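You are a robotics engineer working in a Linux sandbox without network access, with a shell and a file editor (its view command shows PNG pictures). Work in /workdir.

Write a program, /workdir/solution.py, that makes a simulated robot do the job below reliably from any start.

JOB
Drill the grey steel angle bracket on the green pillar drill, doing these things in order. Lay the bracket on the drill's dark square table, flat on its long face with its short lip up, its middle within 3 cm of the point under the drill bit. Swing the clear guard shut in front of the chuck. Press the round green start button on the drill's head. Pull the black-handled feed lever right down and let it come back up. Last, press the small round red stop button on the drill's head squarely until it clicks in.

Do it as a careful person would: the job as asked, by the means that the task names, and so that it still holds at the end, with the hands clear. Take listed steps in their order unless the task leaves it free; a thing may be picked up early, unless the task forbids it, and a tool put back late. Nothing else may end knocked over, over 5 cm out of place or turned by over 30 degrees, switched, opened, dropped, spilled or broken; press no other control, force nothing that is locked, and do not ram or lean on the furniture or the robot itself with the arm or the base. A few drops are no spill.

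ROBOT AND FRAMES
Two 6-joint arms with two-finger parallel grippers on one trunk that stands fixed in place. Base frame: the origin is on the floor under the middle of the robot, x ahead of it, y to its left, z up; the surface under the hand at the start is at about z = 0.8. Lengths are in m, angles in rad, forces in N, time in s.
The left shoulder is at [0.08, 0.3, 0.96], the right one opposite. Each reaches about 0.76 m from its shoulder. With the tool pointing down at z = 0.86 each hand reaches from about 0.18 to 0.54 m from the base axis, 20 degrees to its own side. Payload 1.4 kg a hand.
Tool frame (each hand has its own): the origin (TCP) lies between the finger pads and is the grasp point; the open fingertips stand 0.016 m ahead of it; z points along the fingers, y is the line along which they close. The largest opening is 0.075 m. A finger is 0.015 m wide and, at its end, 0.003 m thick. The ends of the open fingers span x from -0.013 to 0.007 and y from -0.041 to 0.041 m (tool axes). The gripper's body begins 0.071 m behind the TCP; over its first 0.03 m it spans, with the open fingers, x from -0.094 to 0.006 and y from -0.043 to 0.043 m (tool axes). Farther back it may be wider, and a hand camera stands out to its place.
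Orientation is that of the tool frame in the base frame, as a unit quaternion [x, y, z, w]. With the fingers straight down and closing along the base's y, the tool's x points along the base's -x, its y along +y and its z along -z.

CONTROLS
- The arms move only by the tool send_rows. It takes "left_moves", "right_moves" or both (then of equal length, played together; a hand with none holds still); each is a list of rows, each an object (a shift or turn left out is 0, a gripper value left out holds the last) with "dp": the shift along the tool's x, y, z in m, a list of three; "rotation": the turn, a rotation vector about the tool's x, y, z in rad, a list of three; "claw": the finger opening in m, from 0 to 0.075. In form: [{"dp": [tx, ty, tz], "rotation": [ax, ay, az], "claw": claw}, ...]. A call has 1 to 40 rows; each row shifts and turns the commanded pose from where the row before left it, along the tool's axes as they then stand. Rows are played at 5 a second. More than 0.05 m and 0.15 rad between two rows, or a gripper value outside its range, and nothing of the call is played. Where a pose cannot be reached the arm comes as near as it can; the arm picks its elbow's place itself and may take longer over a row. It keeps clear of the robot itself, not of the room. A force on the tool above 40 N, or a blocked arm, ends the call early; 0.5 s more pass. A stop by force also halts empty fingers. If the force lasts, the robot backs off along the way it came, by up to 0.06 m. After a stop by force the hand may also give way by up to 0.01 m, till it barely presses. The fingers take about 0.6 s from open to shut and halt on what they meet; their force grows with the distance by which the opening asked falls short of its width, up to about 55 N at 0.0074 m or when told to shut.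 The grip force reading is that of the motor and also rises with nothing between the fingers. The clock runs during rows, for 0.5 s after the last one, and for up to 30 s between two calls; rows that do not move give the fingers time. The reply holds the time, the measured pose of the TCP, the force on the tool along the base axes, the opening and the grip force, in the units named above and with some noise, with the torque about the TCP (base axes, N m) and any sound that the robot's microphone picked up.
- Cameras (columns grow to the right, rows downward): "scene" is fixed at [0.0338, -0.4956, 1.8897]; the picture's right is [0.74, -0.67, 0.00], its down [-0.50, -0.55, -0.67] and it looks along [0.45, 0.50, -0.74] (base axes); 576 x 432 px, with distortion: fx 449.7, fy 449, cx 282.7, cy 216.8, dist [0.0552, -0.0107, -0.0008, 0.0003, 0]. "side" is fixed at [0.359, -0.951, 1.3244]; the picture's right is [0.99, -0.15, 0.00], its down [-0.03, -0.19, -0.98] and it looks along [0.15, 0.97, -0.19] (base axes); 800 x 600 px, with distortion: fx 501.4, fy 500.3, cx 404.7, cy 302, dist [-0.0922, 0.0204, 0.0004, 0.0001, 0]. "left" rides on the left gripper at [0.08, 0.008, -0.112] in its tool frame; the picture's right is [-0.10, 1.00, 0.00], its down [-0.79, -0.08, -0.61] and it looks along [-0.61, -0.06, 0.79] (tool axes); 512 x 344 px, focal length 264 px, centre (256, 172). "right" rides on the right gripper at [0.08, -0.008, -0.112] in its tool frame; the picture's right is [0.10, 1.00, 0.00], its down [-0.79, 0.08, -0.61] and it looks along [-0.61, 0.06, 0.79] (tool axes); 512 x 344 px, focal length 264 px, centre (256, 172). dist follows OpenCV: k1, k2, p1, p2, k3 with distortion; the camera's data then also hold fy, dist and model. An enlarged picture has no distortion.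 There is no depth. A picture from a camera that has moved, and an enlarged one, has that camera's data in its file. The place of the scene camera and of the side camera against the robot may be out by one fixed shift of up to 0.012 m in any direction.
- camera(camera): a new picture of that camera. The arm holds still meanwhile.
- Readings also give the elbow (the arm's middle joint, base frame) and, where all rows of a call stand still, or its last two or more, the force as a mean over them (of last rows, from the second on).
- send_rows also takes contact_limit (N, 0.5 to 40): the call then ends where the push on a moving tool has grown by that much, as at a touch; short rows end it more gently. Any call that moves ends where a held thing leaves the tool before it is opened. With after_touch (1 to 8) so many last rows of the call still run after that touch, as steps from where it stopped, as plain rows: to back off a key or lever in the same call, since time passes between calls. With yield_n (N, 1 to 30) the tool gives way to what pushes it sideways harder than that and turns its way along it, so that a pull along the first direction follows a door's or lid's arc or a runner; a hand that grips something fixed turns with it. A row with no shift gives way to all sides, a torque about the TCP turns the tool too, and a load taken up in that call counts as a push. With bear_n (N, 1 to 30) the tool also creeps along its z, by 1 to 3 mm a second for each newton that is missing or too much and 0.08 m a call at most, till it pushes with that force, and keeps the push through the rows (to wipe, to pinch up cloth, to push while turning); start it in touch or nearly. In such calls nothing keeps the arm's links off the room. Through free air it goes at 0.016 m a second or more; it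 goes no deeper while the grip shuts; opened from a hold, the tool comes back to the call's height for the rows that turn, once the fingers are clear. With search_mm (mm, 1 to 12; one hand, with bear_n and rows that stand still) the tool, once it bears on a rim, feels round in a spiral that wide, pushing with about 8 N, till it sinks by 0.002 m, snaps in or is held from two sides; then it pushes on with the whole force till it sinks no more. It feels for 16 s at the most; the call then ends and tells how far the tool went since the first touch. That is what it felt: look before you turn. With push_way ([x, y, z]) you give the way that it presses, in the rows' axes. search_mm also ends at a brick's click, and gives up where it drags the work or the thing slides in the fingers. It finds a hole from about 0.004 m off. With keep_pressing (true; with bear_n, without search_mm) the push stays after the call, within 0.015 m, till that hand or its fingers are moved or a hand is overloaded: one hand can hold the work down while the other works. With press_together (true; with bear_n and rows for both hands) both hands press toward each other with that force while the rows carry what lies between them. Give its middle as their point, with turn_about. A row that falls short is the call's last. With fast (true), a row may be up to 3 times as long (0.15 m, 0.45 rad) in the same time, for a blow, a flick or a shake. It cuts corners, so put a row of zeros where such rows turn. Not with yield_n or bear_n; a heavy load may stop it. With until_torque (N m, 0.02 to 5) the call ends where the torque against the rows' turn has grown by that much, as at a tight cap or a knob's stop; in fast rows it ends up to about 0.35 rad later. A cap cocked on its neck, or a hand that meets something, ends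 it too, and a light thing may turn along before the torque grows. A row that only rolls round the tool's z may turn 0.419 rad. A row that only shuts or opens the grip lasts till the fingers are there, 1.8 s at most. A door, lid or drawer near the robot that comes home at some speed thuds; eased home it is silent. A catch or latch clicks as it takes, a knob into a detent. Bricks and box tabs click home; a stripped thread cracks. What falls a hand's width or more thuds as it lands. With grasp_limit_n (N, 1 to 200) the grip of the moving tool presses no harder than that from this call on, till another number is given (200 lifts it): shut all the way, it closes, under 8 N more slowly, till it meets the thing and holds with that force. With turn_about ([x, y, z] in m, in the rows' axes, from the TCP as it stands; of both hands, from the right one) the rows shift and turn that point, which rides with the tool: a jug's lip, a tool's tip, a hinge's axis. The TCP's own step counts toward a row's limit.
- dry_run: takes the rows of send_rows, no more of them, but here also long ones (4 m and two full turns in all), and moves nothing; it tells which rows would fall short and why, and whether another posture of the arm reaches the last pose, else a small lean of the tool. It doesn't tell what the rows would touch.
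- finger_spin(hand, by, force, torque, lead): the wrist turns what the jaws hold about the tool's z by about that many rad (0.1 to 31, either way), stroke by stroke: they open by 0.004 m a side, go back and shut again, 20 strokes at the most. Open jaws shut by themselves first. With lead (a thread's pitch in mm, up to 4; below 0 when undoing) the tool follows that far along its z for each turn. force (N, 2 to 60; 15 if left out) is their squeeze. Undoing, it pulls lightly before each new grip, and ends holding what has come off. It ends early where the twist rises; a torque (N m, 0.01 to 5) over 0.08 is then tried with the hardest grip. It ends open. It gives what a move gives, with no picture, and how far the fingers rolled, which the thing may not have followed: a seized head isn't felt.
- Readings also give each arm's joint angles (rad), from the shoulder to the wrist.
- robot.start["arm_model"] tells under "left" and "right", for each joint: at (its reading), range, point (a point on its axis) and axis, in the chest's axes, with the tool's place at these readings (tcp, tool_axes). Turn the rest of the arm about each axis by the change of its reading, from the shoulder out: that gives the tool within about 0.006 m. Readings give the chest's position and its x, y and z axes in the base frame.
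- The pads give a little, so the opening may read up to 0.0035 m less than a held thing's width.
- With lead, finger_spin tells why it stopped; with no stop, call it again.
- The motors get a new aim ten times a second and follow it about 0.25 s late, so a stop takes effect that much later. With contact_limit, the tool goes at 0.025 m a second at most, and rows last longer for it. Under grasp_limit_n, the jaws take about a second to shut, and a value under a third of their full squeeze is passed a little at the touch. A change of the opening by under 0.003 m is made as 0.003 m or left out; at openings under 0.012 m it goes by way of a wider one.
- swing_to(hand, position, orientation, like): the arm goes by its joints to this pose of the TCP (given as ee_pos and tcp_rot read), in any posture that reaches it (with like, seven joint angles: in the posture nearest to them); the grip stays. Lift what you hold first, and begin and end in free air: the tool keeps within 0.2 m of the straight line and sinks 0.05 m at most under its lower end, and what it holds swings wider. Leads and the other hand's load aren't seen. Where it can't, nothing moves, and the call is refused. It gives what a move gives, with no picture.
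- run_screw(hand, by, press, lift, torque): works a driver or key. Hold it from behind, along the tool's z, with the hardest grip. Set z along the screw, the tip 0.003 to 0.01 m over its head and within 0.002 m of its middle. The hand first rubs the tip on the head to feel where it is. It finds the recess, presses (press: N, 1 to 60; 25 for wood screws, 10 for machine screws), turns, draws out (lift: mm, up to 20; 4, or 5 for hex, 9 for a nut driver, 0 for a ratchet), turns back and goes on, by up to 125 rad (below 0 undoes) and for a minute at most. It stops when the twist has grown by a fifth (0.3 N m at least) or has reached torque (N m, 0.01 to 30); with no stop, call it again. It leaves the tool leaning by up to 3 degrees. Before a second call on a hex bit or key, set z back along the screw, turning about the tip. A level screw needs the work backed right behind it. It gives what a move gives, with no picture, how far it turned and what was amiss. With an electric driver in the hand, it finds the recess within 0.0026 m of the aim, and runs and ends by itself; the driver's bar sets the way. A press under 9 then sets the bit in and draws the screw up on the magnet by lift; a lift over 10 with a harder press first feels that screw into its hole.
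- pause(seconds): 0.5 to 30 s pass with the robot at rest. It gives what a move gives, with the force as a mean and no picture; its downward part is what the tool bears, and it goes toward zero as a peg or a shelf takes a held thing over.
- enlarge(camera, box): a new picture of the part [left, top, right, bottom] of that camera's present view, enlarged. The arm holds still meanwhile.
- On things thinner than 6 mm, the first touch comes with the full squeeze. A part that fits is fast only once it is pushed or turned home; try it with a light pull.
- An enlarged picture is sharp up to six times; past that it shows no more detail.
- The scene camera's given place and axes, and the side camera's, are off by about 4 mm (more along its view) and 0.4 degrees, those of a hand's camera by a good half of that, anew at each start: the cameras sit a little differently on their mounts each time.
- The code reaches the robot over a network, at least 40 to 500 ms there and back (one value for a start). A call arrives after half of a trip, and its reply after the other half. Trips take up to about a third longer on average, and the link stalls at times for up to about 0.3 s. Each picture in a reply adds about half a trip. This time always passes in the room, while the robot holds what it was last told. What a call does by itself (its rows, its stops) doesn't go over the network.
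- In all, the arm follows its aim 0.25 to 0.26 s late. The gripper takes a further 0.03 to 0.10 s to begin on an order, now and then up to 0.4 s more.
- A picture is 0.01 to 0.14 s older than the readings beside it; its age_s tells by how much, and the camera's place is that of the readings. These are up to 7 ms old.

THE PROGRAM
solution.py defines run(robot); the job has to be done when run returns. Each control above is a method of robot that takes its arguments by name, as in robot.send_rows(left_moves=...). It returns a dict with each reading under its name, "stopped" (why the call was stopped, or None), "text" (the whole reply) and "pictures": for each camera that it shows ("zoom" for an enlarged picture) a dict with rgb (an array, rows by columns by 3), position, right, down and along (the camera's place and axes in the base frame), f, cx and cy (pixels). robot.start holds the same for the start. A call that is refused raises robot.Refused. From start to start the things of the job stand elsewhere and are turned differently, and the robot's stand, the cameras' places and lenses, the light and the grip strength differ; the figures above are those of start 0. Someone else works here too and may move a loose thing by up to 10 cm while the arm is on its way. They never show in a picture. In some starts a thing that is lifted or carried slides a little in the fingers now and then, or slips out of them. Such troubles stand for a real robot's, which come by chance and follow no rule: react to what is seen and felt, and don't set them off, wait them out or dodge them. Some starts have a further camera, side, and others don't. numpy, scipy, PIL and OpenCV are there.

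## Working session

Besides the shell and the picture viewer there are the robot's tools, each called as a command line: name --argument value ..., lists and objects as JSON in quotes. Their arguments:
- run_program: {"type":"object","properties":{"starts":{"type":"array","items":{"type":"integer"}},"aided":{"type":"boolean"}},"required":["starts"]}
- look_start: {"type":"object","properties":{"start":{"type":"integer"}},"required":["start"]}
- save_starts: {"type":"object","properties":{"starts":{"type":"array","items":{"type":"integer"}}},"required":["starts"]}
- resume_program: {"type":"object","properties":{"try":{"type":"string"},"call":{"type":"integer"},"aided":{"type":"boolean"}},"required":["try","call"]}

Start 0 reads:
time: 0.0
left_ee_pos: [0.3941, 0.2978, 0.8912]
left_tcp_rot: [0.004, 1.0, -0.003, -0.006]
left_force: [-0.7, -0.6, 0.8]
left_torque: [-0.04, -0.04, 0.0]
left_gripper_width: 0.0751
left_grip_force: 0.0
left_joint angles: [0.005, 0.461, 0.0, 1.613, 1.08, 1.566, -0.003]
left_elbow: [0.1969, 0.2992, 1.196]
right_ee_pos: [0.3963, -0.2973, 0.8842]
right_tcp_rot: [-0.004, 1.0, 0.003, -0.002]
right_force: [-0.4, 0.1, 0.2]
right_torque: [0.0, -0.02, 0.01]
right_gripper_width: 0.0751
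right_grip_force: 0.1
right_joint angles: [0.005, 0.468, 0.0, 1.63, 1.047, 1.564, -0.005]
right_elbow: [0.1991, -0.2991, 1.196]
chest position: [0.0002, -0.0, 0.96]
chest axes: [[1.0, 0.0, 0.0], [0.0, 1.0, 0.0], [0.0, 0.0, 1.0]]
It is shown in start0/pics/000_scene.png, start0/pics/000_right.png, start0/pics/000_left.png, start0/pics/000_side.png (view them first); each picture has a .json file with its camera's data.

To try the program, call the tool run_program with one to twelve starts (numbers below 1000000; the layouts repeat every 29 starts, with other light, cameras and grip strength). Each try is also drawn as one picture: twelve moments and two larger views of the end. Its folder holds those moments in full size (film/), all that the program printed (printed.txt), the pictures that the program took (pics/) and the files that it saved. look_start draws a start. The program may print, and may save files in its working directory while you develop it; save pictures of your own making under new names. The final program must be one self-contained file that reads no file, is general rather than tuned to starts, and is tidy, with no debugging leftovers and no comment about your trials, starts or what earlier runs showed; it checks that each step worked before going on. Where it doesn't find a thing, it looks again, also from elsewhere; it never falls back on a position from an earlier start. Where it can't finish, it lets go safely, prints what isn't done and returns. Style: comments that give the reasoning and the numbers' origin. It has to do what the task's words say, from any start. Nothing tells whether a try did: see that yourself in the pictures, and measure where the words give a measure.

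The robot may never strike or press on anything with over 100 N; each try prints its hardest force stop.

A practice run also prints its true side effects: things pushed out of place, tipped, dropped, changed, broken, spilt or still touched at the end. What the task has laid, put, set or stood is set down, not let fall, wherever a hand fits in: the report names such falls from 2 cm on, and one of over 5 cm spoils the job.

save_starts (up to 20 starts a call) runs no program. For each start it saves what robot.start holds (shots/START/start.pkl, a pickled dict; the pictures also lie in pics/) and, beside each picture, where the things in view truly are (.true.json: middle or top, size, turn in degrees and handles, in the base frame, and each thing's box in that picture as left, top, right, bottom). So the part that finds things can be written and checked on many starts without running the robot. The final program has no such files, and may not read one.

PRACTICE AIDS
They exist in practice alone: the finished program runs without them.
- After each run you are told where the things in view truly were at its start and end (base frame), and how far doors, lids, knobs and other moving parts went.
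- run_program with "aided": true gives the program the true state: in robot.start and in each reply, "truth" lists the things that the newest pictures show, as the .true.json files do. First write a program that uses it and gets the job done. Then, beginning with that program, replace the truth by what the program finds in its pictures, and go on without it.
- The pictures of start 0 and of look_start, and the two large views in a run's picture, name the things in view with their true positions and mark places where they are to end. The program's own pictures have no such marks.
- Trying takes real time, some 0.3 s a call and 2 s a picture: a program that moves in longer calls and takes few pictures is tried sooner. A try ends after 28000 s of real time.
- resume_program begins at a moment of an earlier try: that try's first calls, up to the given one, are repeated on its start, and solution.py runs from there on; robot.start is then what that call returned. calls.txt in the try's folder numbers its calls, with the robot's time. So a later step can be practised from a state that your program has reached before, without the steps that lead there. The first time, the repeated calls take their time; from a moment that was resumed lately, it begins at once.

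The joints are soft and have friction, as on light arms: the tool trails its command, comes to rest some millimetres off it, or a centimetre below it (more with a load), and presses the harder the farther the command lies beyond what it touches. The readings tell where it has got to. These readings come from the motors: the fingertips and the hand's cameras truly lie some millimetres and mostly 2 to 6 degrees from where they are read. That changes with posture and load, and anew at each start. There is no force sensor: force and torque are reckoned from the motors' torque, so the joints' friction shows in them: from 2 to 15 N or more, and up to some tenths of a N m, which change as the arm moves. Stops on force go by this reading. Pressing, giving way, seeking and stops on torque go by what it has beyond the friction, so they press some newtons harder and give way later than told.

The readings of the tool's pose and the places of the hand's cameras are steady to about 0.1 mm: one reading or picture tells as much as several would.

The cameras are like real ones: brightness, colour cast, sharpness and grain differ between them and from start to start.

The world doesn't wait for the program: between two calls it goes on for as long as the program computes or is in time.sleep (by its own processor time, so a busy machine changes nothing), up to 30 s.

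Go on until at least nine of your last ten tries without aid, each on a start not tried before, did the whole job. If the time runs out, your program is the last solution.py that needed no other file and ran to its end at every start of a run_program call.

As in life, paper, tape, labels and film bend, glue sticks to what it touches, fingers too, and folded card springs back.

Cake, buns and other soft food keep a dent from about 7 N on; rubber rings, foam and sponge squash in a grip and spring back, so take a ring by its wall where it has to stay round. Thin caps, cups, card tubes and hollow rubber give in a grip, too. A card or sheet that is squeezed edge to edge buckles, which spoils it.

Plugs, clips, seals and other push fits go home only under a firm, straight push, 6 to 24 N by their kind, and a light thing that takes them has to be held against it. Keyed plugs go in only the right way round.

```bash
cd /workdir; ls -laR . | head -50; for f in start0/pics/*.json; do echo $f; cat $f; echo; done; nproc; free -g; python3 -c "import cv2, numpy, scipy; print(cv2.__version__, numpy.__version__, scipy.__version__)"; pip list 2>/dev/null
```

```text
.:
total 16
drwxr-xr-x  4 agent agent 4096 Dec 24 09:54 .
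drwxr-xr-x 22 root  root  4096 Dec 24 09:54 ..
drwxr-xr-x  2 agent agent 4096 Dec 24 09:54 pics
drwxr-xr-x  3 agent agent 4096 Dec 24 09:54 start0

./pics:
total 8
drwxr-xr-x 2 agent agent 4096 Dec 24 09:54 .
drwxr-xr-x 4 agent agent 4096 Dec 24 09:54 ..

./start0:
total 12
drwxr-xr-x 3 agent agent 4096 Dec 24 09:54 .
drwxr-xr-x 4 agent agent 4096 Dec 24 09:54 ..
drwxr-xr-x 2 agent agent 4096 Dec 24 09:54 pics

./start0/pics:
total 1472
drwxr-xr-x 2 agent agent   4096 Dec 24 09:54 .
drwxr-xr-x 3 agent agent   4096 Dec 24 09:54 ..
-rw-r--r-- 1 agent agent    198 Jan  1  1970 000_left.json
-rw-r--r-- 1 agent agent 264496 Jan  1  1970 000_left.png
-rw-r--r-- 1 agent agent    198 Jan  1  1970 000_right.json
-rw-r--r-- 1 agent agent 190951 Jan  1  1970 000_right.png
-rw-r--r-- 1 agent agent    278 Jan  1  1970 000_scene.json
-rw-r--r-- 1 agent agent 359585 Jan  1  1970 000_scene.png
-rw-r--r-- 1 agent agent    275 Jan  1  1970 000_side.json
-rw-r--r-- 1 agent agent 659594 Jan  1  1970 000_side.png
start0/pics/000_left.json
{"position": [0.316, 0.3068, 1.0044], "right": [0.1052, 0.9945, -0.0059], "down": [0.7947, -0.0805, 0.6017], "along": [0.5978, -0.0681, -0.7988], "f": 264.1, "cx": 256.0, "cy": 172.0, "age_s": 0.04}
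start0/pics/000_right.json
{"position": [0.3168, -0.3061, 0.9958], "right": [-0.1075, 0.9941, 0.0089], "down": [0.7889, 0.0799, 0.6093], "along": [0.605, 0.0726, -0.7929], "f": 264.1, "cx": 256.0, "cy": 172.0, "age_s": 0.031}
start0/pics/000_scene.json
{"position": [0.0338, -0.4956, 1.8897], "right": [0.7421, -0.6703, 0.0], "down": [-0.4991, -0.5526, -0.6675], "along": [0.4474, 0.4954, -0.7446], "f": 449.7, "cx": 282.7, "cy": 216.8, "fy": 449.0, "dist": [0.0552, -0.0107, -0.0008, 0.0003, 0], "model": "radial", "age_s": 0.074}
start0/pics/000_side.json
{"position": [0.359, -0.951, 1.3244], "right": [0.9886, -0.1505, 0.0], "down": [-0.0288, -0.1892, -0.9815], "along": [0.1477, 0.9703, -0.1914], "f": 501.4, "cx": 404.7, "cy": 302.0, "fy": 500.3, "dist": [-0.0922, 0.0204, 0.0004, 0.0001, 0], "model": "radial", "age_s": 0.072}
2
               total        used        free      shared  buff/cache   available
Mem:               3           0           3           0           0           3
Swap:              0           0           0
4.12.0 2.3.5 1.16.1
```

View /workdir/start0/pics/000_scene.png

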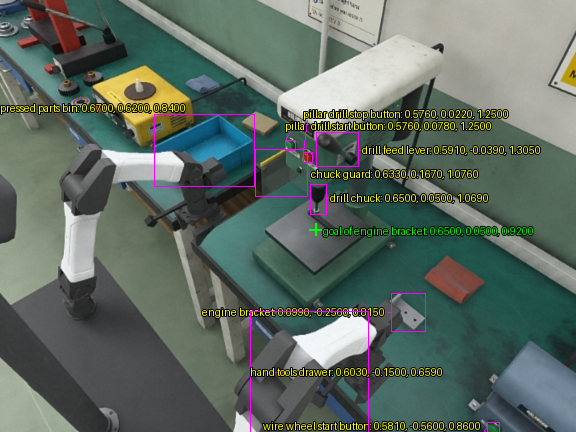

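View /workdir/start0/pics/000_side.png

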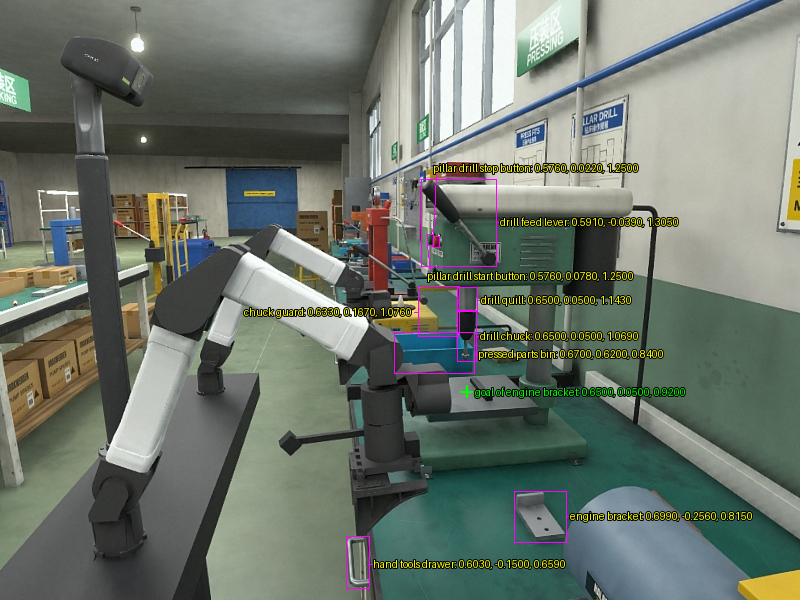

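View /workdir/start0/pics/000_right.png

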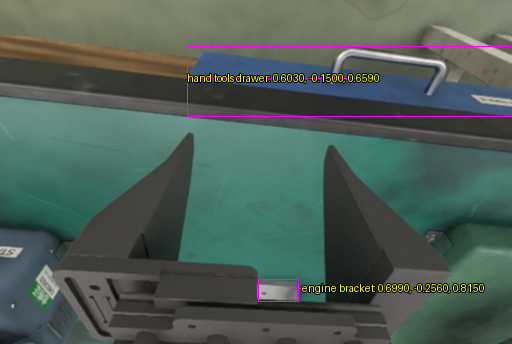

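View /workdir/start0/pics/000_left.png

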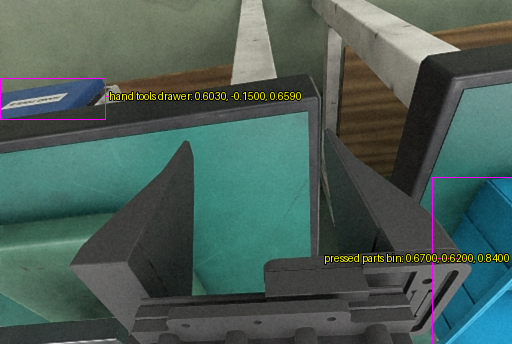

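save_starts --starts '[0,1,2,3,4,5,6,7,8,9,10,11,12,13,14,15,16,17,18,19]'

```text
shots/0: start.pkl, pics/000_scene.true.json, pics/000_right.true.json, pics/000_left.true.json, pics/000_side.true.json
shots/1: start.pkl, pics/000_scene.true.json, pics/000_right.true.json, pics/000_left.true.json, pics/000_side.true.json
shots/2: start.pkl, pics/000_scene.true.json, pics/000_right.true.json, pics/000_left.true.json, pics/000_side.true.json
shots/3: start.pkl, pics/000_scene.true.json, pics/000_right.true.json, pics/000_left.true.json, pics/000_side.true.json
shots/4: start.pkl, pics/000_scene.true.json, pics/000_right.true.json, pics/000_left.true.json, pics/000_side.true.json
shots/5: start.pkl, pics/000_scene.true.json, pics/000_right.true.json, pics/000_left.true.json, pics/000_side.true.json
shots/6: start.pkl, pics/000_scene.true.json, pics/000_right.true.json, pics/000_left.true.json, pics/000_side.true.json
shots/7: start.pkl, pics/000_scene.true.json, pics/000_right.true.json, pics/000_left.true.json, pics/000_side.true.json
shots/8: start.pkl, pics/000_scene.true.json, pics/000_right.true.json, pics/000_left.true.json, pics/000_side.true.json
shots/9: start.pkl, pics/000_scene.true.json, pics/000_right.true.json, pics/000_left.true.json, pics/000_side.true.json
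shots/10: start.pkl, pics/000_scene.true.json, pics/000_right.true.json, pics/000_left.true.json, pics/000_side.true.json
shots/11: start.pkl, pics/000_scene.true.json, pics/000_right.true.json, pics/000_left.true.json, pics/000_side.true.json
shots/12: start.pkl, pics/000_scene.true.json, pics/000_right.true.json, pics/000_left.true.json, pics/000_side.true.json
shots/13: start.pkl, pics/000_scene.true.json, pics/000_right.true.json, pics/000_left.true.json, pics/000_side.true.json
shots/14: start.pkl, pics/000_scene.true.json, pics/000_right.true.json, pics/000_left.true.json, pics/000_side.true.json
shots/15: start.pkl, pics/000_scene.true.json, pics/000_right.true.json, pics/000_left.true.json, pics/000_side.true.json
shots/16: start.pkl, pics/000_scene.true.json, pics/000_right.true.json, pics/000_left.true.json, pics/000_side.true.json
shots/17: start.pkl, pics/000_scene.true.json, pics/000_right.true.json, pics/000_left.true.json, pics/000_side.true.json
shots/18: start.pkl, pics/000_scene.true.json, pics/000_right.true.json, pics/000_left.true.json, pics/000_side.true.json
shots/19: start.pkl, pics/000_scene.true.json, pics/000_right.true.json, pics/000_left.true.json, pics/000_side.true.json
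```

```bash
cd /workdir; ls -R shots/0; cat shots/0/pics/000_scene.true.json; echo; cat shots/0/pics/000_side.true.json; python3 -c "
import pickle
d=pickle.load(open('shots/0/start.pkl','rb'))
for k,v in d.items():
    if k!='pictures': print(k, v)
for k,v in d['pictures'].items(): print(k, {a:(b if a!='rgb' else b.shape) for a,b in v.items()})
"
```

```text
shots/0:
pics
start.pkl

shots/0/pics:
000_left.json
000_left.png
000_left.true.json
000_right.json
000_right.png
000_right.true.json
000_scene.json
000_scene.png
000_scene.true.json
000_side.json
000_side.png
000_side.true.json
{"time_s": 0.0, "things": [{"name": "engine bracket", "centre": [0.699, -0.256, 0.815], "size": [0.09, 0.05, 0.03], "yaw": 90.0, "tilt": 0, "foot_top_z": [0.8, 0.83], "box": [391, 293, 425, 331]}, {"name": "drill table", "top": [0.65, 0.05, 0.92], "size": [0.024, 0.024], "yaw": -90.0}, {"name": "chuck guard", "centre": [0.633, 0.167, 1.076], "handles": [[0.584, 0.199, 1.1]], "moves": "turns", "axis": [0.0, 0.0, -1.0], "pivot": [0.675, 0.106, 1.1], "now": 90.0, "shut_open": [0.0, 100.0], "box": [255, 149, 307, 196]}, {"name": "pillar drill start button", "centre": [0.576, 0.078, 1.25], "handles": [[0.571, 0.078, 1.25]], "moves": "slides", "axis": [1.0, 0.0, 0.0], "now": -0.0, "shut_open": [0.0, 0.004], "box": [285, 140, 295, 150]}, {"name": "drill feed lever", "centre": [0.591, -0.039, 1.305], "handles": [[0.57, -0.044, 1.327]], "moves": "turns", "axis": [0.0, -1.0, 0.0], "pivot": [0.67, -0.023, 1.22], "now": -0.0, "shut_open": [0.0, 100.0], "box": [316, 132, 358, 166]}, {"name": "pillar drill stop button", "centre": [0.576, 0.022, 1.25], "handles": [[0.571, 0.022, 1.25]], "moves": "slides", "axis": [1.0, 0.0, 0.0], "now": -0.0, "shut_open": [0.0, 0.004], "box": [303, 152, 312, 162]}, {"name":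 "wire wheel start button", "centre": [0.581, -0.56, 0.86], "handles": [[0.576, -0.56, 0.86]], "moves": "slides", "axis": [1.0, 0.0, 0.0], "now": -0.0, "shut_open": [0.0, 0.004], "box": [487, 422, 499, 434]}, {"name": "hand tools drawer", "centre": [0.603, -0.15, 0.659], "handles": [[0.387, -0.15, 0.68]], "moves": "slides", "axis": [-1.0, 0.0, 0.0], "now": 0.0, "shut_open": [0.0, 0.359], "box": [250, 311, 368, 437]}, {"name": "drill chuck", "centre": [0.65, 0.05, 1.069], "moves": "turns", "axis": [0.0, 0.0, 1.0], "pivot": [0.65, 0.05, 1.07], "now": 0.0, "shut_open": [0.0, 360.0], "box": [310, 184, 326, 214]}, {"name": "pressed parts bin", "centre": [0.67, 0.62, 0.84], "size": [0.2, 0.28, 0.08], "yaw": -90.0, "tilt": 0, "foot_top_z": [0.8, 0.88], "box": [154, 114, 254, 186]}, {"name": "drill quill", "centre": [0.65, 0.05, 1.143], "moves": "slides", "axis": [0.0, 0.0, -1.0], "now": -0.0, "shut_open": [0.0, 0.08]}]}
{"time_s": 0.0, "things": [{"name": "engine bracket", "centre": [0.699, -0.256, 0.815], "size": [0.09, 0.05, 0.03], "yaw": 90.0, "tilt": 0, "foot_top_z": [0.8, 0.83], "box": [514, 491, 566, 542]}, {"name": "drill table", "top": [0.65, 0.05, 0.92], "size": [0.024, 0.024], "yaw": -90.0}, {"name": "chuck guard", "centre": [0.633, 0.167, 1.076], "handles": [[0.584, 0.199, 1.1]], "moves": "turns", "axis": [0.0, 0.0, -1.0], "pivot": [0.675, 0.106, 1.1], "now": 90.0, "shut_open": [0.0, 100.0], "box": [418, 286, 459, 336]}, {"name": "pillar drill start button", "centre": [0.576, 0.078, 1.25], "handles": [[0.571, 0.078, 1.25]], "moves": "slides", "axis": [1.0, 0.0, 0.0], "now": -0.0, "shut_open": [0.0, 0.004], "box": [427, 234, 433, 245]}, {"name": "drill feed lever", "centre": [0.591, -0.039, 1.305], "handles": [[0.57, -0.044, 1.327]], "moves": "turns", "axis": [0.0, -1.0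, 0.0], "pivot": [0.67, -0.023, 1.22], "now": -0.0, "shut_open": [0.0, 100.0], "box": [421, 179, 496, 266]}, {"name": "pillar drill stop button", "centre": [0.576, 0.022, 1.25], "handles": [[0.571, 0.022, 1.25]], "moves": "slides", "axis": [1.0, 0.0, 0.0], "now": -0.0, "shut_open": [0.0, 0.004], "box": [433, 236, 439, 247]}, {"name": "wire wheel start button", "centre": [0.581, -0.56, 0.86], "handles": [[0.576, -0.56, 0.86]], "moves": "slides", "axis": [1.0, 0.0, 0.0], "now": -0.0, "shut_open": [0.0, 0.004]}, {"name": "hand tools drawer", "centre": [0.603, -0.15, 0.659], "handles": [[0.387, -0.15, 0.68]], "moves": "slides", "axis": [-1.0, 0.0, 0.0], "now": 0.0, "shut_open": [0.0, 0.359], "box": [346, 536, 369, 588]}, {"name": "drill chuck", "centre": [0.65, 0.05, 1.069], "moves": "turns", "axis": [0.0, 0.0, 1.0], "pivot": [0.65, 0.05, 1.07], "now": 0.0, "shut_open": [0.0, 360.0], "box": [457, 310, 476, 361]}, {"name": "pressed parts bin", "centre": [0.67, 0.62, 0.84], "size": [0.2, 0.28, 0.08], "yaw": -90.0, "tilt": 0, "foot_top_z": [0.8, 0.88], "box": [394, 332, 474, 373]}, {"name": "drill quill", "centre": [0.65, 0.05, 1.143], "moves": "slides", "axis": [0.0, 0.0, -1.0], "now": -0.0, "shut_open": [0.0, 0.08], "box": [457, 287, 477, 311]}]}stopped None
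text time: 0.0
left_ee_pos: [0.3941, 0.2978, 0.8912]
left_tcp_rot: [0.004, 1.0, -0.003, -0.006]
left_force: [-0.7, -0.6, 0.8]
left_torque: [-0.04, -0.04, 0.0]
left_gripper_width: 0.0751
left_grip_force: 0.0
left_joint angles: [0.005, 0.461, 0.0, 1.613, 1.08, 1.566, -0.003]
left_elbow: [0.1969, 0.2992, 1.196]
right_ee_pos: [0.3963, -0.2973, 0.8842]
right_tcp_rot: [-0.004, 1.0, 0.003, -0.002]
right_force: [-0.4, 0.1, 0.2]
right_torque: [0.0, -0.02, 0.01]
right_gripper_width: 0.0751
right_grip_force: 0.1
right_joint angles: [0.005, 0.468, 0.0, 1.63, 1.047, 1.564, -0.005]
right_elbow: [0.1991, -0.2991, 1.196]
chest position: [0.0002, -0.0, 0.96]
chest axes: [[1.0, 0.0, 0.0], [0.0, 1.0, 0.0], [0.0, 0.0, 1.0]]
time 0.0
left_ee_pos [0.3941, 0.2978, 0.8912]
left_tcp_rot [0.004, 1.0, -0.003, -0.006]
left_force [-0.7, -0.6, 0.8]
left_torque [-0.04, -0.04, 0.0]
left_gripper_width 0.0751
left_grip_force 0.0
left_joint angles [0.005, 0.461, 0.0, 1.613, 1.08, 1.566, -0.003]
left_elbow [0.1969, 0.2992, 1.196]
right_ee_pos [0.3963, -0.2973, 0.8842]
right_tcp_rot [-0.004, 1.0, 0.003, -0.002]
right_force [-0.4, 0.1, 0.2]
right_torque [0.0, -0.02, 0.01]
right_gripper_width 0.0751
right_grip_force 0.1
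right_joint angles [0.005, 0.468, 0.0, 1.63, 1.047, 1.564, -0.005]
right_elbow [0.1991, -0.2991, 1.196]
chest position [0.0002, -0.0, 0.96]
chest axes [[1.0, 0.0, 0.0], [0.0, 1.0, 0.0], [0.0, 0.0, 1.0]]
arm_model {'left': {'at': [0.00436, 0.46094, 0.0, 1.61216, 1.08088, 1.56504, -0.00401], 'range': [[-2.58309, 3.01942], [-1.53589, 2.05949], [0.0, 0.0], [0.03491, 3.05433], [-1.53589, 1.53589], [0.03491, 3.10669], [-2.05949, 2.05949]], 'point': [[0.06, 0.3, -0.0409], [0.08, 0.2999, 0.0], [0.08, 0.2999, 0.0], [0.1974, 0.2994, 0.2364], [0.4411, 0.2983, 0.171], [0.4796, 0.2981, 0.0965], [0.4397, 0.2981, 0.0617]], 'axis': [[0.0, 0.0, -1.0], [0.0044, 1.0, 0.0], [0.0, 0.0, 0.0], [0.0044, 1.0, 0.0], [0.0044, 1.0, 0.0], [0.9999, -0.0044, -0.0125], [0.0125, 0.0056, 0.9999]], 'slides': [False, False, False, False, False, False, False], 'tcp': [0.3941, 0.2977, -0.0687], 'tool_axes': [[-0.9999, 0.0085, 0.0125], [0.0084, 0.9999, -0.0057], [-0.0125, -0.0056, -0.9999]]}, 'right': {'at': [0.00489, 0.46775, 0.0, 1.62944, 1.04755, 1.56364, -0.00471], 'range': [[-2.58309, 3.01942], [-1.53589, 2.05949], [0.0, 0.0], [0.03491, 3.05433], [-1.53589, 1.53589], [0.03491, 3.10669], [-2.05949, 2.05949]], 'point': [[0.06, -0.3, -0.0409], [0.08, -0.2999, 0.0], [0.08, -0.2999, 0.0], [0.199, -0.2993, 0.2356], [0.441, -0.2981, 0.1644], [0.4803, -0.298, 0.0903], [0.4407, -0.2979, 0.0551]], 'axis': [[0.0, 0.0, 1.0], [-0.0048, 1.0, 0.0], [0.0, 0.0, 0.0], [-0.0048, 1.0, 0.0], [-0.0048, 1.0, 0.0], [-1.0, -0.0048, 0.0031], [-0.0031, 0.0072, -1.0]], 'slides': [False, False, False, False, False, False, False], 'tcp': [0.3963, -0.2974, -0.0757], 'tool_axes': [[-1.0, -0.0096, 0.0031], [-0.0096, 0.9999, 0.0072], [-0.0031, 0.0072, -1.0]]}}
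scene {'position': array([ 0.0338, -0.4956,  1.8897]), 'right': array([ 0.7421, -0.6703,  0.    ]), 'down': array([-0.4991, -0.5526, -0.6675]), 'along': array([ 0.4474,  0.4954, -0.7446]), 'f': 449.7, 'cx': 282.7, 'cy': 216.8, 'fy': 449.0, 'dist': array([ 0.0552, -0.0107, -0.0008,  0.0003,  0.    ]), 'model': 'radial', 'age_s': 0.074, 'rgb': (432, 576, 3)}
right {'position': array([ 0.3168, -0.3061,  0.9958]), 'right': array([-0.1075,  0.9941,  0.0089]), 'down': array([0.7889, 0.0799, 0.6093]), 'along': array([ 0.605 ,  0.0726, -0.7929]), 'f': 264.1, 'cx': 256.0, 'cy': 172.0, 'age_s': 0.031, 'rgb': (344, 512, 3)}
left {'position': array([0.316 , 0.3068, 1.0044]), 'right': array([ 0.1052,  0.9945, -0.0059]), 'down': array([ 0.7947, -0.0805,  0.6017]), 'along': array([ 0.5978, -0.0681, -0.7988]), 'f': 264.1, 'cx': 256.0, 'cy': 172.0, 'age_s': 0.04, 'rgb': (344, 512, 3)}
side {'position': array([ 0.359 , -0.951 ,  1.3244]), 'right': array([ 0.9886, -0.1505,  0.    ]), 'down': array([-0.0288, -0.1892, -0.9815]), 'along': array([ 0.1477,  0.9703, -0.1914]), 'f': 501.4, 'cx': 404.7, 'cy': 302.0, 'fy': 500.3, 'dist': array([-0.0922,  0.0204,  0.0004,  0.0001,  0.    ]), 'model': 'radial', 'age_s': 0.072, 'rgb': (600, 800, 3)}
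```

save_starts --starts '[20,21,22,23,24,25,26,27,28,29,30,31,32,33,34,35,36,37,38,39]'

```text
shots/20: start.pkl, pics/000_scene.true.json, pics/000_right.true.json, pics/000_left.true.json, pics/000_side.true.json
shots/21: start.pkl, pics/000_scene.true.json, pics/000_right.true.json, pics/000_left.true.json, pics/000_side.true.json
shots/22: start.pkl, pics/000_scene.true.json, pics/000_right.true.json, pics/000_left.true.json, pics/000_side.true.json
shots/23: start.pkl, pics/000_scene.true.json, pics/000_right.true.json, pics/000_left.true.json, pics/000_side.true.json
shots/24: start.pkl, pics/000_scene.true.json, pics/000_right.true.json, pics/000_left.true.json, pics/000_side.true.json
shots/25: start.pkl, pics/000_scene.true.json, pics/000_right.true.json, pics/000_left.true.json, pics/000_side.true.json
shots/26: start.pkl, pics/000_scene.true.json, pics/000_right.true.json, pics/000_left.true.json, pics/000_side.true.json
shots/27: start.pkl, pics/000_scene.true.json, pics/000_right.true.json, pics/000_left.true.json, pics/000_side.true.json
shots/28: start.pkl, pics/000_scene.true.json, pics/000_right.true.json, pics/000_left.true.json, pics/000_side.true.json
shots/29: start.pkl, pics/000_scene.true.json, pics/000_right.true.json, pics/000_left.true.json, pics/000_side.true.json
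shots/30: start.pkl, pics/000_scene.true.json, pics/000_right.true.json, pics/000_left.true.json, pics/000_side.true.json
shots/31: start.pkl, pics/000_scene.true.json, pics/000_right.true.json, pics/000_left.true.json, pics/000_side.true.json
shots/32: start.pkl, pics/000_scene.true.json, pics/000_right.true.json, pics/000_left.true.json, pics/000_side.true.json
shots/33: start.pkl, pics/000_scene.true.json, pics/000_right.true.json, pics/000_left.true.json, pics/000_side.true.json
shots/34: start.pkl, pics/000_scene.true.json, pics/000_right.true.json, pics/000_left.true.json, pics/000_side.true.json
shots/35: start.pkl, pics/000_scene.true.json, pics/000_right.true.json, pics/000_left.true.json, pics/000_side.true.json
shots/36: start.pkl, pics/000_scene.true.json, pics/000_right.true.json, pics/000_left.true.json, pics/000_side.true.json
shots/37: start.pkl, pics/000_scene.true.json, pics/000_right.true.json, pics/000_left.true.json, pics/000_side.true.json
shots/38: start.pkl, pics/000_scene.true.json, pics/000_right.true.json, pics/000_left.true.json, pics/000_side.true.json
shots/39: start.pkl, pics/000_scene.true.json, pics/000_right.true.json, pics/000_left.true.json, pics/000_side.true.json
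```

```bash
cd /workdir; cat > summ.py <<'E'
import pickle, json, numpy as np, glob, os
for s in sorted(int(x) for x in os.listdir('shots')):
    d=pickle.load(open(f'shots/{s}/start.pkl','rb'))
    T={}
    for f in glob.glob(f'shots/{s}/pics/*.true.json'):
        for t in json.load(open(f))['things']: T[t['name']]=t
    b=T.get('engine bracket',{}); tb=T['drill table']; g=T['chuck guard']; l=T['drill feed lever']
    print(s, 'side' in d['pictures'], 'br',b.get('centre'),b.get('yaw'),b.get('tilt'),b.get('size'),'tab',tb['top'],tb['yaw'],'g',g['now'],g['pivot'],'lev',l['pivot'],l['handles'],'scene',d['pictures']['scene']['position'], d['chest position'], d['right_ee_pos'])
E
python3 summ.py
```

```text
0 True br [0.699, -0.256, 0.815] 90.0 0 [0.09, 0.05, 0.03] tab [0.65, 0.05, 0.92] -90.0 g 90.0 [0.675, 0.106, 1.1] lev [0.67, -0.023, 1.22] [[0.57, -0.044, 1.327]] scene [ 0.0338 -0.4956  1.8897] [0.0002, -0.0, 0.96] [0.3963, -0.2973, 0.8842]
1 True br [0.671, -0.176, 0.815] 90.0 0 [0.09, 0.05, 0.03] tab [0.7, 0.0, 0.92] -90.0 g 90.0 [0.725, 0.056, 1.1] lev [0.72, -0.073, 1.22] [[0.62, -0.094, 1.327]] scene [-0.0781  0.6355  2.1013] [0.0002, 0.0001, 0.96] [0.3985, -0.2992, 0.8844]
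2 True br [0.532, -0.088, 0.815] 90.0 0 [0.09, 0.05, 0.03] tab [0.7, 0.0, 0.92] -90.0 g 90.0 [0.725, 0.056, 1.1] lev [0.72, -0.073, 1.22] [[0.62, -0.094, 1.327]] scene [0.1518 0.4972 1.8033] [-0.0001, -0.0, 0.9599] [0.3974, -0.299, 0.8842]
3 True br [0.754, -0.18, 0.815] 90.0 0 [0.09, 0.05, 0.03] tab [0.65, 0.05, 0.92] -90.0 g 90.0 [0.675, 0.106, 1.1] lev [0.67, -0.023, 1.22] [[0.57, -0.044, 1.327]] scene [ 1.5000e-03 -5.7350e-01  1.7461e+00] [0.0001, -0.0001, 0.96] [0.3976, -0.2986, 0.8841]
4 True br [0.654, -0.258, 0.815] 90.0 0 [0.09, 0.05, 0.03] tab [0.65, 0.05, 0.92] -90.0 g 90.0 [0.675, 0.106, 1.1] lev [0.67, -0.023, 1.22] [[0.57, -0.044, 1.327]] scene [ 0.2534 -0.811   1.6536] [-0.0, 0.0, 0.96] [0.3968, -0.2989, 0.8841]
5 True br [0.607, -0.167, 0.815] 90.0 0 [0.09, 0.05, 0.03] tab [0.65, 0.05, 0.92] -90.0 g 90.0 [0.675, 0.106, 1.1] lev [0.67, -0.023, 1.22] [[0.57, -0.044, 1.327]] scene [-0.002   0.6243  1.6441] [-0.0001, 0.0001, 0.9602] [0.3987, -0.2998, 0.8842]
6 True br [0.569, -0.295, 0.815] 90.0 0 [0.09, 0.05, 0.03] tab [0.65, -0.05, 0.92] -90.0 g 90.0 [0.675, 0.006, 1.1] lev [0.67, -0.123, 1.22] [[0.57, -0.144, 1.327]] scene [-0.114   0.5848  2.1521] [-0.0001, 0.0, 0.9599] [0.2964, -0.565, 0.8862]
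7 True br [0.499, -0.345, 0.815] 90.0 0 [0.09, 0.05, 0.03] tab [0.65, -0.05, 0.92] -90.0 g 90.0 [0.675, 0.006, 1.1] lev [0.67, -0.123, 1.22] [[0.57, -0.144, 1.327]] scene [-0.0179 -0.8878  2.1692] [0.0001, -0.0002, 0.9601] [0.2957, -0.5698, 0.8872]
8 True br [0.694, -0.336, 0.815] 90.0 0 [0.09, 0.05, 0.03] tab [0.65, 0.0, 0.92] -90.0 g 90.0 [0.675, 0.056, 1.1] lev [0.67, -0.073, 1.22] [[0.57, -0.094, 1.327]] scene [-0.1434 -0.8998  2.0096] [0.0002, 0.0, 0.96] [0.3983, -0.2976, 0.8841]
9 True br [0.554, -0.177, 0.815] 90.0 0 [0.09, 0.05, 0.03] tab [0.65, 0.05, 0.92] -90.0 g 90.0 [0.675, 0.106, 1.1] lev [0.67, -0.023, 1.22] [[0.57, -0.044, 1.327]] scene [-0.3271  0.6584  1.8816] [0.0001, -0.0, 0.9601] [0.3987, -0.2994, 0.8838]
10 True br [0.436, -0.257, 0.815] 90.0 0 [0.09, 0.05, 0.03] tab [0.65, 0.0, 0.92] -90.0 g 90.0 [0.675, 0.056, 1.1] lev [0.67, -0.073, 1.22] [[0.57, -0.094, 1.327]] scene [0.1799 0.5927 1.8063] [0.0001, -0.0001, 0.9599] [0.3974, -0.2981, 0.8841]
11 True br [0.671, -0.208, 0.815] 90.0 0 [0.09, 0.05, 0.03] tab [0.7, 0.0, 0.92] -90.0 g 90.0 [0.725, 0.056, 1.1] lev [0.72, -0.073, 1.22] [[0.62, -0.094, 1.327]] scene [-0.1211  0.7378  2.0155] [0.0001, -0.0, 0.9599] [0.3968, -0.3002, 0.8841]
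12 True br [0.642, -0.172, 0.815] 90.0 0 [0.09, 0.05, 0.03] tab [0.7, 0.0, 0.92] -90.0 g 90.0 [0.725, 0.056, 1.1] lev [0.72, -0.073, 1.22] [[0.62, -0.094, 1.327]] scene [ 0.1429 -0.8974  1.9613] [-0.0001, 0.0001, 0.96] [0.3985, -0.2968, 0.8844]
13 True br [0.563, -0.331, 0.815] 90.0 0 [0.09, 0.05, 0.03] tab [0.65, -0.05, 0.92] -90.0 g 90.0 [0.675, 0.006, 1.1] lev [0.67, -0.123, 1.22] [[0.57, -0.144, 1.327]] scene [-0.045   0.5666  1.6618] [-0.0001, 0.0, 0.96] [0.2961, -0.5658, 0.8867]
14 True br [0.576, -0.243, 0.815] 90.0 0 [0.09, 0.05, 0.03] tab [0.7, 0.0, 0.92] -90.0 g 90.0 [0.725, 0.056, 1.1] lev [0.72, -0.073, 1.22] [[0.62, -0.094, 1.327]] scene [0.1853 0.6837 1.6933] [0.0001, -0.0001, 0.9601] [0.3964, -0.2998, 0.8841]
15 True br [0.664, -0.177, 0.815] 90.0 0 [0.09, 0.05, 0.03] tab [0.7, 0.0, 0.92] -90.0 g 90.0 [0.725, 0.056, 1.1] lev [0.72, -0.073, 1.22] [[0.62, -0.094, 1.327]] scene [-0.0417 -0.5582  2.1671] [0.0, -0.0001, 0.9597] [0.3981, -0.3001, 0.8844]
16 True br [0.651, -0.257, 0.815] 90.0 0 [0.09, 0.05, 0.03] tab [0.7, 0.0, 0.92] -90.0 g 90.0 [0.725, 0.056, 1.1] lev [0.72, -0.073, 1.22] [[0.62, -0.094, 1.327]] scene [ 0.0569 -0.6245  1.7351] [0.0001, 0.0, 0.9601] [0.396, -0.2981, 0.8843]
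17 True br [0.673, -0.218, 0.815] 90.0 0 [0.09, 0.05, 0.03] tab [0.7, 0.05, 0.92] -90.0 g 90.0 [0.725, 0.106, 1.1] lev [0.72, -0.023, 1.22] [[0.62, -0.044, 1.327]] scene [-0.3459  0.9933  2.2413] [0.0, -0.0, 0.96] [0.3983, -0.2997, 0.8842]
18 True br [0.609, -0.273, 0.815] 90.0 0 [0.09, 0.05, 0.03] tab [0.7, 0.0, 0.92] -90.0 g 90.0 [0.725, 0.056, 1.1] lev [0.72, -0.073, 1.22] [[0.62, -0.094, 1.327]] scene [0.1896 0.5518 1.8546] [-0.0, 0.0001, 0.96] [0.3953, -0.2998, 0.8844]
19 True br [0.64, -0.236, 0.815] 90.0 0 [0.09, 0.05, 0.03] tab [0.7, 0.0, 0.92] -90.0 g 90.0 [0.725, 0.056, 1.1] lev [0.72, -0.073, 1.22] [[0.62, -0.094, 1.327]] scene [0.0809 0.6237 1.7261] [-0.0001, 0.0, 0.9601] [0.3968, -0.298, 0.884]
20 True br [0.659, -0.322, 0.815] 90.0 0 [0.09, 0.05, 0.03] tab [0.65, -0.05, 0.92] -90.0 g 90.0 [0.675, 0.006, 1.1] lev [0.67, -0.123, 1.22] [[0.57, -0.144, 1.327]] scene [ 0.2324 -0.8346  1.6958] [-0.0, -0.0002, 0.9597] [0.3981, -0.299, 0.884]
21 True br [0.481, -0.184, 0.815] 90.0 0 [0.09, 0.05, 0.03] tab [0.7, 0.0, 0.92] -90.0 g 90.0 [0.725, 0.056, 1.1] lev [0.72, -0.073, 1.22] [[0.62, -0.094, 1.327]] scene [-0.2265 -0.7956  1.7727] [0.0001, -0.0001, 0.9601] [0.3973, -0.2993, 0.8845]
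22 True br [0.748, -0.179, 0.815] 90.0 0 [0.09, 0.05, 0.03] tab [0.65, 0.05, 0.92] -90.0 g 90.0 [0.675, 0.106, 1.1] lev [0.67, -0.023, 1.22] [[0.57, -0.044, 1.327]] scene [0.0163 0.5455 1.7839] [0.0002, 0.0001, 0.96] [0.3985, -0.2996, 0.8842]
23 True br [0.591, -0.226, 0.815] 90.0 0 [0.09, 0.05, 0.03] tab [0.7, 0.0, 0.92] -90.0 g 90.0 [0.725, 0.056, 1.1] lev [0.72, -0.073, 1.22] [[0.62, -0.094, 1.327]] scene [ 0.2647 -0.5703  1.839 ] [0.0001, -0.0, 0.96] [0.3945, -0.2971, 0.8844]
24 True br [0.509, -0.165, 0.815] 90.0 0 [0.09, 0.05, 0.03] tab [0.65, 0.0, 0.92] -90.0 g 90.0 [0.675, 0.056, 1.1] lev [0.67, -0.073, 1.22] [[0.57, -0.094, 1.327]] scene [-0.0428  0.5643  1.6159] [0.0001, -0.0, 0.96] [0.3976, -0.2986, 0.8845]
25 True br [0.61, -0.201, 0.815] 90.0 0 [0.09, 0.05, 0.03] tab [0.7, 0.05, 0.92] -90.0 g 90.0 [0.725, 0.106, 1.1] lev [0.72, -0.023, 1.22] [[0.62, -0.044, 1.327]] scene [-0.1454  0.6612  2.0196] [0.0, 0.0, 0.96] [0.3993, -0.299, 0.884]
26 True br [0.561, -0.136, 0.815] 90.0 0 [0.09, 0.05, 0.03] tab [0.65, 0.05, 0.92] -90.0 g 90.0 [0.675, 0.106, 1.1] lev [0.67, -0.023, 1.22] [[0.57, -0.044, 1.327]] scene [0.0293 0.5757 1.672 ] [-0.0001, -0.0001, 0.96] [0.3988, -0.2995, 0.8843]
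27 True br [0.588, -0.267, 0.815] 90.0 0 [0.09, 0.05, 0.03] tab [0.65, 0.0, 0.92] -90.0 g 90.0 [0.675, 0.056, 1.1] lev [0.67, -0.073, 1.22] [[0.57, -0.094, 1.327]] scene [0.0022 0.5358 1.8069] [-0.0002, -0.0001, 0.9601] [0.3965, -0.2991, 0.8841]
28 True br [0.712, 0.03, 0.815] 90.0 0 [0.09, 0.05, 0.03] tab [0.6, 0.2, 0.92] -90.0 g 90.0 [0.625, 0.256, 1.1] lev [0.62, 0.127, 1.22] [[0.52, 0.106, 1.327]] scene [0.0529 0.3812 1.8912] [-0.0001, 0.0, 0.96] [0.3939, -0.2998, 0.8849]
29 True br [0.699, -0.256, 0.815] 90.0 0 [0.09, 0.05, 0.03] tab [0.65, 0.05, 0.92] -90.0 g 90.0 [0.675, 0.106, 1.1] lev [0.67, -0.023, 1.22] [[0.57, -0.044, 1.327]] scene [-0.1287  0.8044  2.034 ] [0.0001, -0.0, 0.96] [0.3961, -0.2975, 0.8844]
30 True br [0.671, -0.176, 0.815] 90.0 0 [0.09, 0.05, 0.03] tab [0.7, 0.0, 0.92] -90.0 g 90.0 [0.725, 0.056, 1.1] lev [0.72, -0.073, 1.22] [[0.62, -0.094, 1.327]] scene [-1.6000e-03  6.0770e-01  1.6382e+00] [-0.0001, 0.0001, 0.9601] [0.3983, -0.2993, 0.8841]
31 True br [0.532, -0.088, 0.815] 90.0 0 [0.09, 0.05, 0.03] tab [0.7, 0.0, 0.92] -90.0 g 90.0 [0.725, 0.056, 1.1] lev [0.72, -0.073, 1.22] [[0.62, -0.094, 1.327]] scene [0.1289 0.6136 1.6734] [-0.0001, -0.0, 0.9601] [0.3973, -0.2992, 0.8841]
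32 True br [0.754, -0.18, 0.815] 90.0 0 [0.09, 0.05, 0.03] tab [0.65, 0.05, 0.92] -90.0 g 90.0 [0.675, 0.106, 1.1] lev [0.67, -0.023, 1.22] [[0.57, -0.044, 1.327]] scene [0.0537 0.5626 1.796 ] [0.0, -0.0001, 0.9598] [0.3977, -0.299, 0.8844]
33 True br [0.654, -0.258, 0.815] 90.0 0 [0.09, 0.05, 0.03] tab [0.65, 0.05, 0.92] -90.0 g 90.0 [0.675, 0.106, 1.1] lev [0.67, -0.023, 1.22] [[0.57, -0.044, 1.327]] scene [0.015  0.5666 1.8175] [-0.0001, -0.0, 0.96] [0.3967, -0.2989, 0.8838]
34 True br [0.607, -0.167, 0.815] 90.0 0 [0.09, 0.05, 0.03] tab [0.65, 0.05, 0.92] -90.0 g 90.0 [0.675, 0.106, 1.1] lev [0.67, -0.023, 1.22] [[0.57, -0.044, 1.327]] scene [0.1236 0.5465 1.812 ] [-0.0, -0.0001, 0.9603] [0.3987, -0.2997, 0.8844]
35 True br [0.569, -0.295, 0.815] 90.0 0 [0.09, 0.05, 0.03] tab [0.65, -0.05, 0.92] -90.0 g 90.0 [0.675, 0.006, 1.1] lev [0.67, -0.123, 1.22] [[0.57, -0.144, 1.327]] scene [ 0.022  -0.8971  2.1831] [-0.0001, -0.0, 0.9601] [0.2963, -0.5649, 0.8862]
36 True br [0.499, -0.345, 0.815] 90.0 0 [0.09, 0.05, 0.03] tab [0.65, -0.05, 0.92] -90.0 g 90.0 [0.675, 0.006, 1.1] lev [0.67, -0.123, 1.22] [[0.57, -0.144, 1.327]] scene [0.1072 0.6084 1.7214] [-0.0002, -0.0, 0.9601] [0.2956, -0.5699, 0.8872]
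37 True br [0.694, -0.336, 0.815] 90.0 0 [0.09, 0.05, 0.03] tab [0.65, 0.0, 0.92] -90.0 g 90.0 [0.675, 0.056, 1.1] lev [0.67, -0.073, 1.22] [[0.57, -0.094, 1.327]] scene [ 0.1554 -0.8282  1.6932] [0.0, 0.0002, 0.9599] [0.3987, -0.2976, 0.884]
38 True br [0.554, -0.177, 0.815] 90.0 0 [0.09, 0.05, 0.03] tab [0.65, 0.05, 0.92] -90.0 g 90.0 [0.675, 0.106, 1.1] lev [0.67, -0.023, 1.22] [[0.57, -0.044, 1.327]] scene [0.2151 0.5404 1.8334] [0.0, 0.0, 0.96] [0.3986, -0.299, 0.8836]
39 True br [0.436, -0.257, 0.815] 90.0 0 [0.09, 0.05, 0.03] tab [0.65, 0.0, 0.92] -90.0 g 90.0 [0.675, 0.056, 1.1] lev [0.67, -0.073, 1.22] [[0.57, -0.094, 1.327]] scene [0.117  0.7656 2.1142] [0.0, 0.0001, 0.9601] [0.3977, -0.2981, 0.884]
```

```bash
cd /workdir; mkdir -p v; cat > mont.py <<'E'
import pickle, sys, numpy as np, cv2
def mont(ims, cols, out):
    h=max(i.shape[0] for i in ims); w=max(i.shape[1] for i in ims)
    rows=(len(ims)+cols-1)//cols
    M=np.zeros((rows*h,cols*w,3),np.uint8)
    for k,i in enumerate(ims):
        M[(k//cols)*h:(k//cols)*h+i.shape[0],(k%cols)*w:(k%cols)*w+i.shape[1]]=i
    cv2.imwrite(out,M[...,::-1])
if __name__=='__main__':
    cam=sys.argv[1]; cols=int(sys.argv[2]); out=sys.argv[3]
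    ims=[]
    for s in sys.argv[4:]:
        im=pickle.load(open(f'shots/{s}/start.pkl','rb'))['pictures'][cam]['rgb'].copy()
        cv2.putText(im,s,(5,20),0,0.7,(255,255,0),2); ims.append(im)
    mont(ims,cols,out)
E
python3 mont.py scene 3 v/a.png 0 1 2 3 4 5 6 7 8;  python3 mont.py scene 3 v/b.png 9 10 12 13 17 20 21 24 28; python3 mont.py side 2 v/c.png 1 2 6 28
```

```text
(no output)
```

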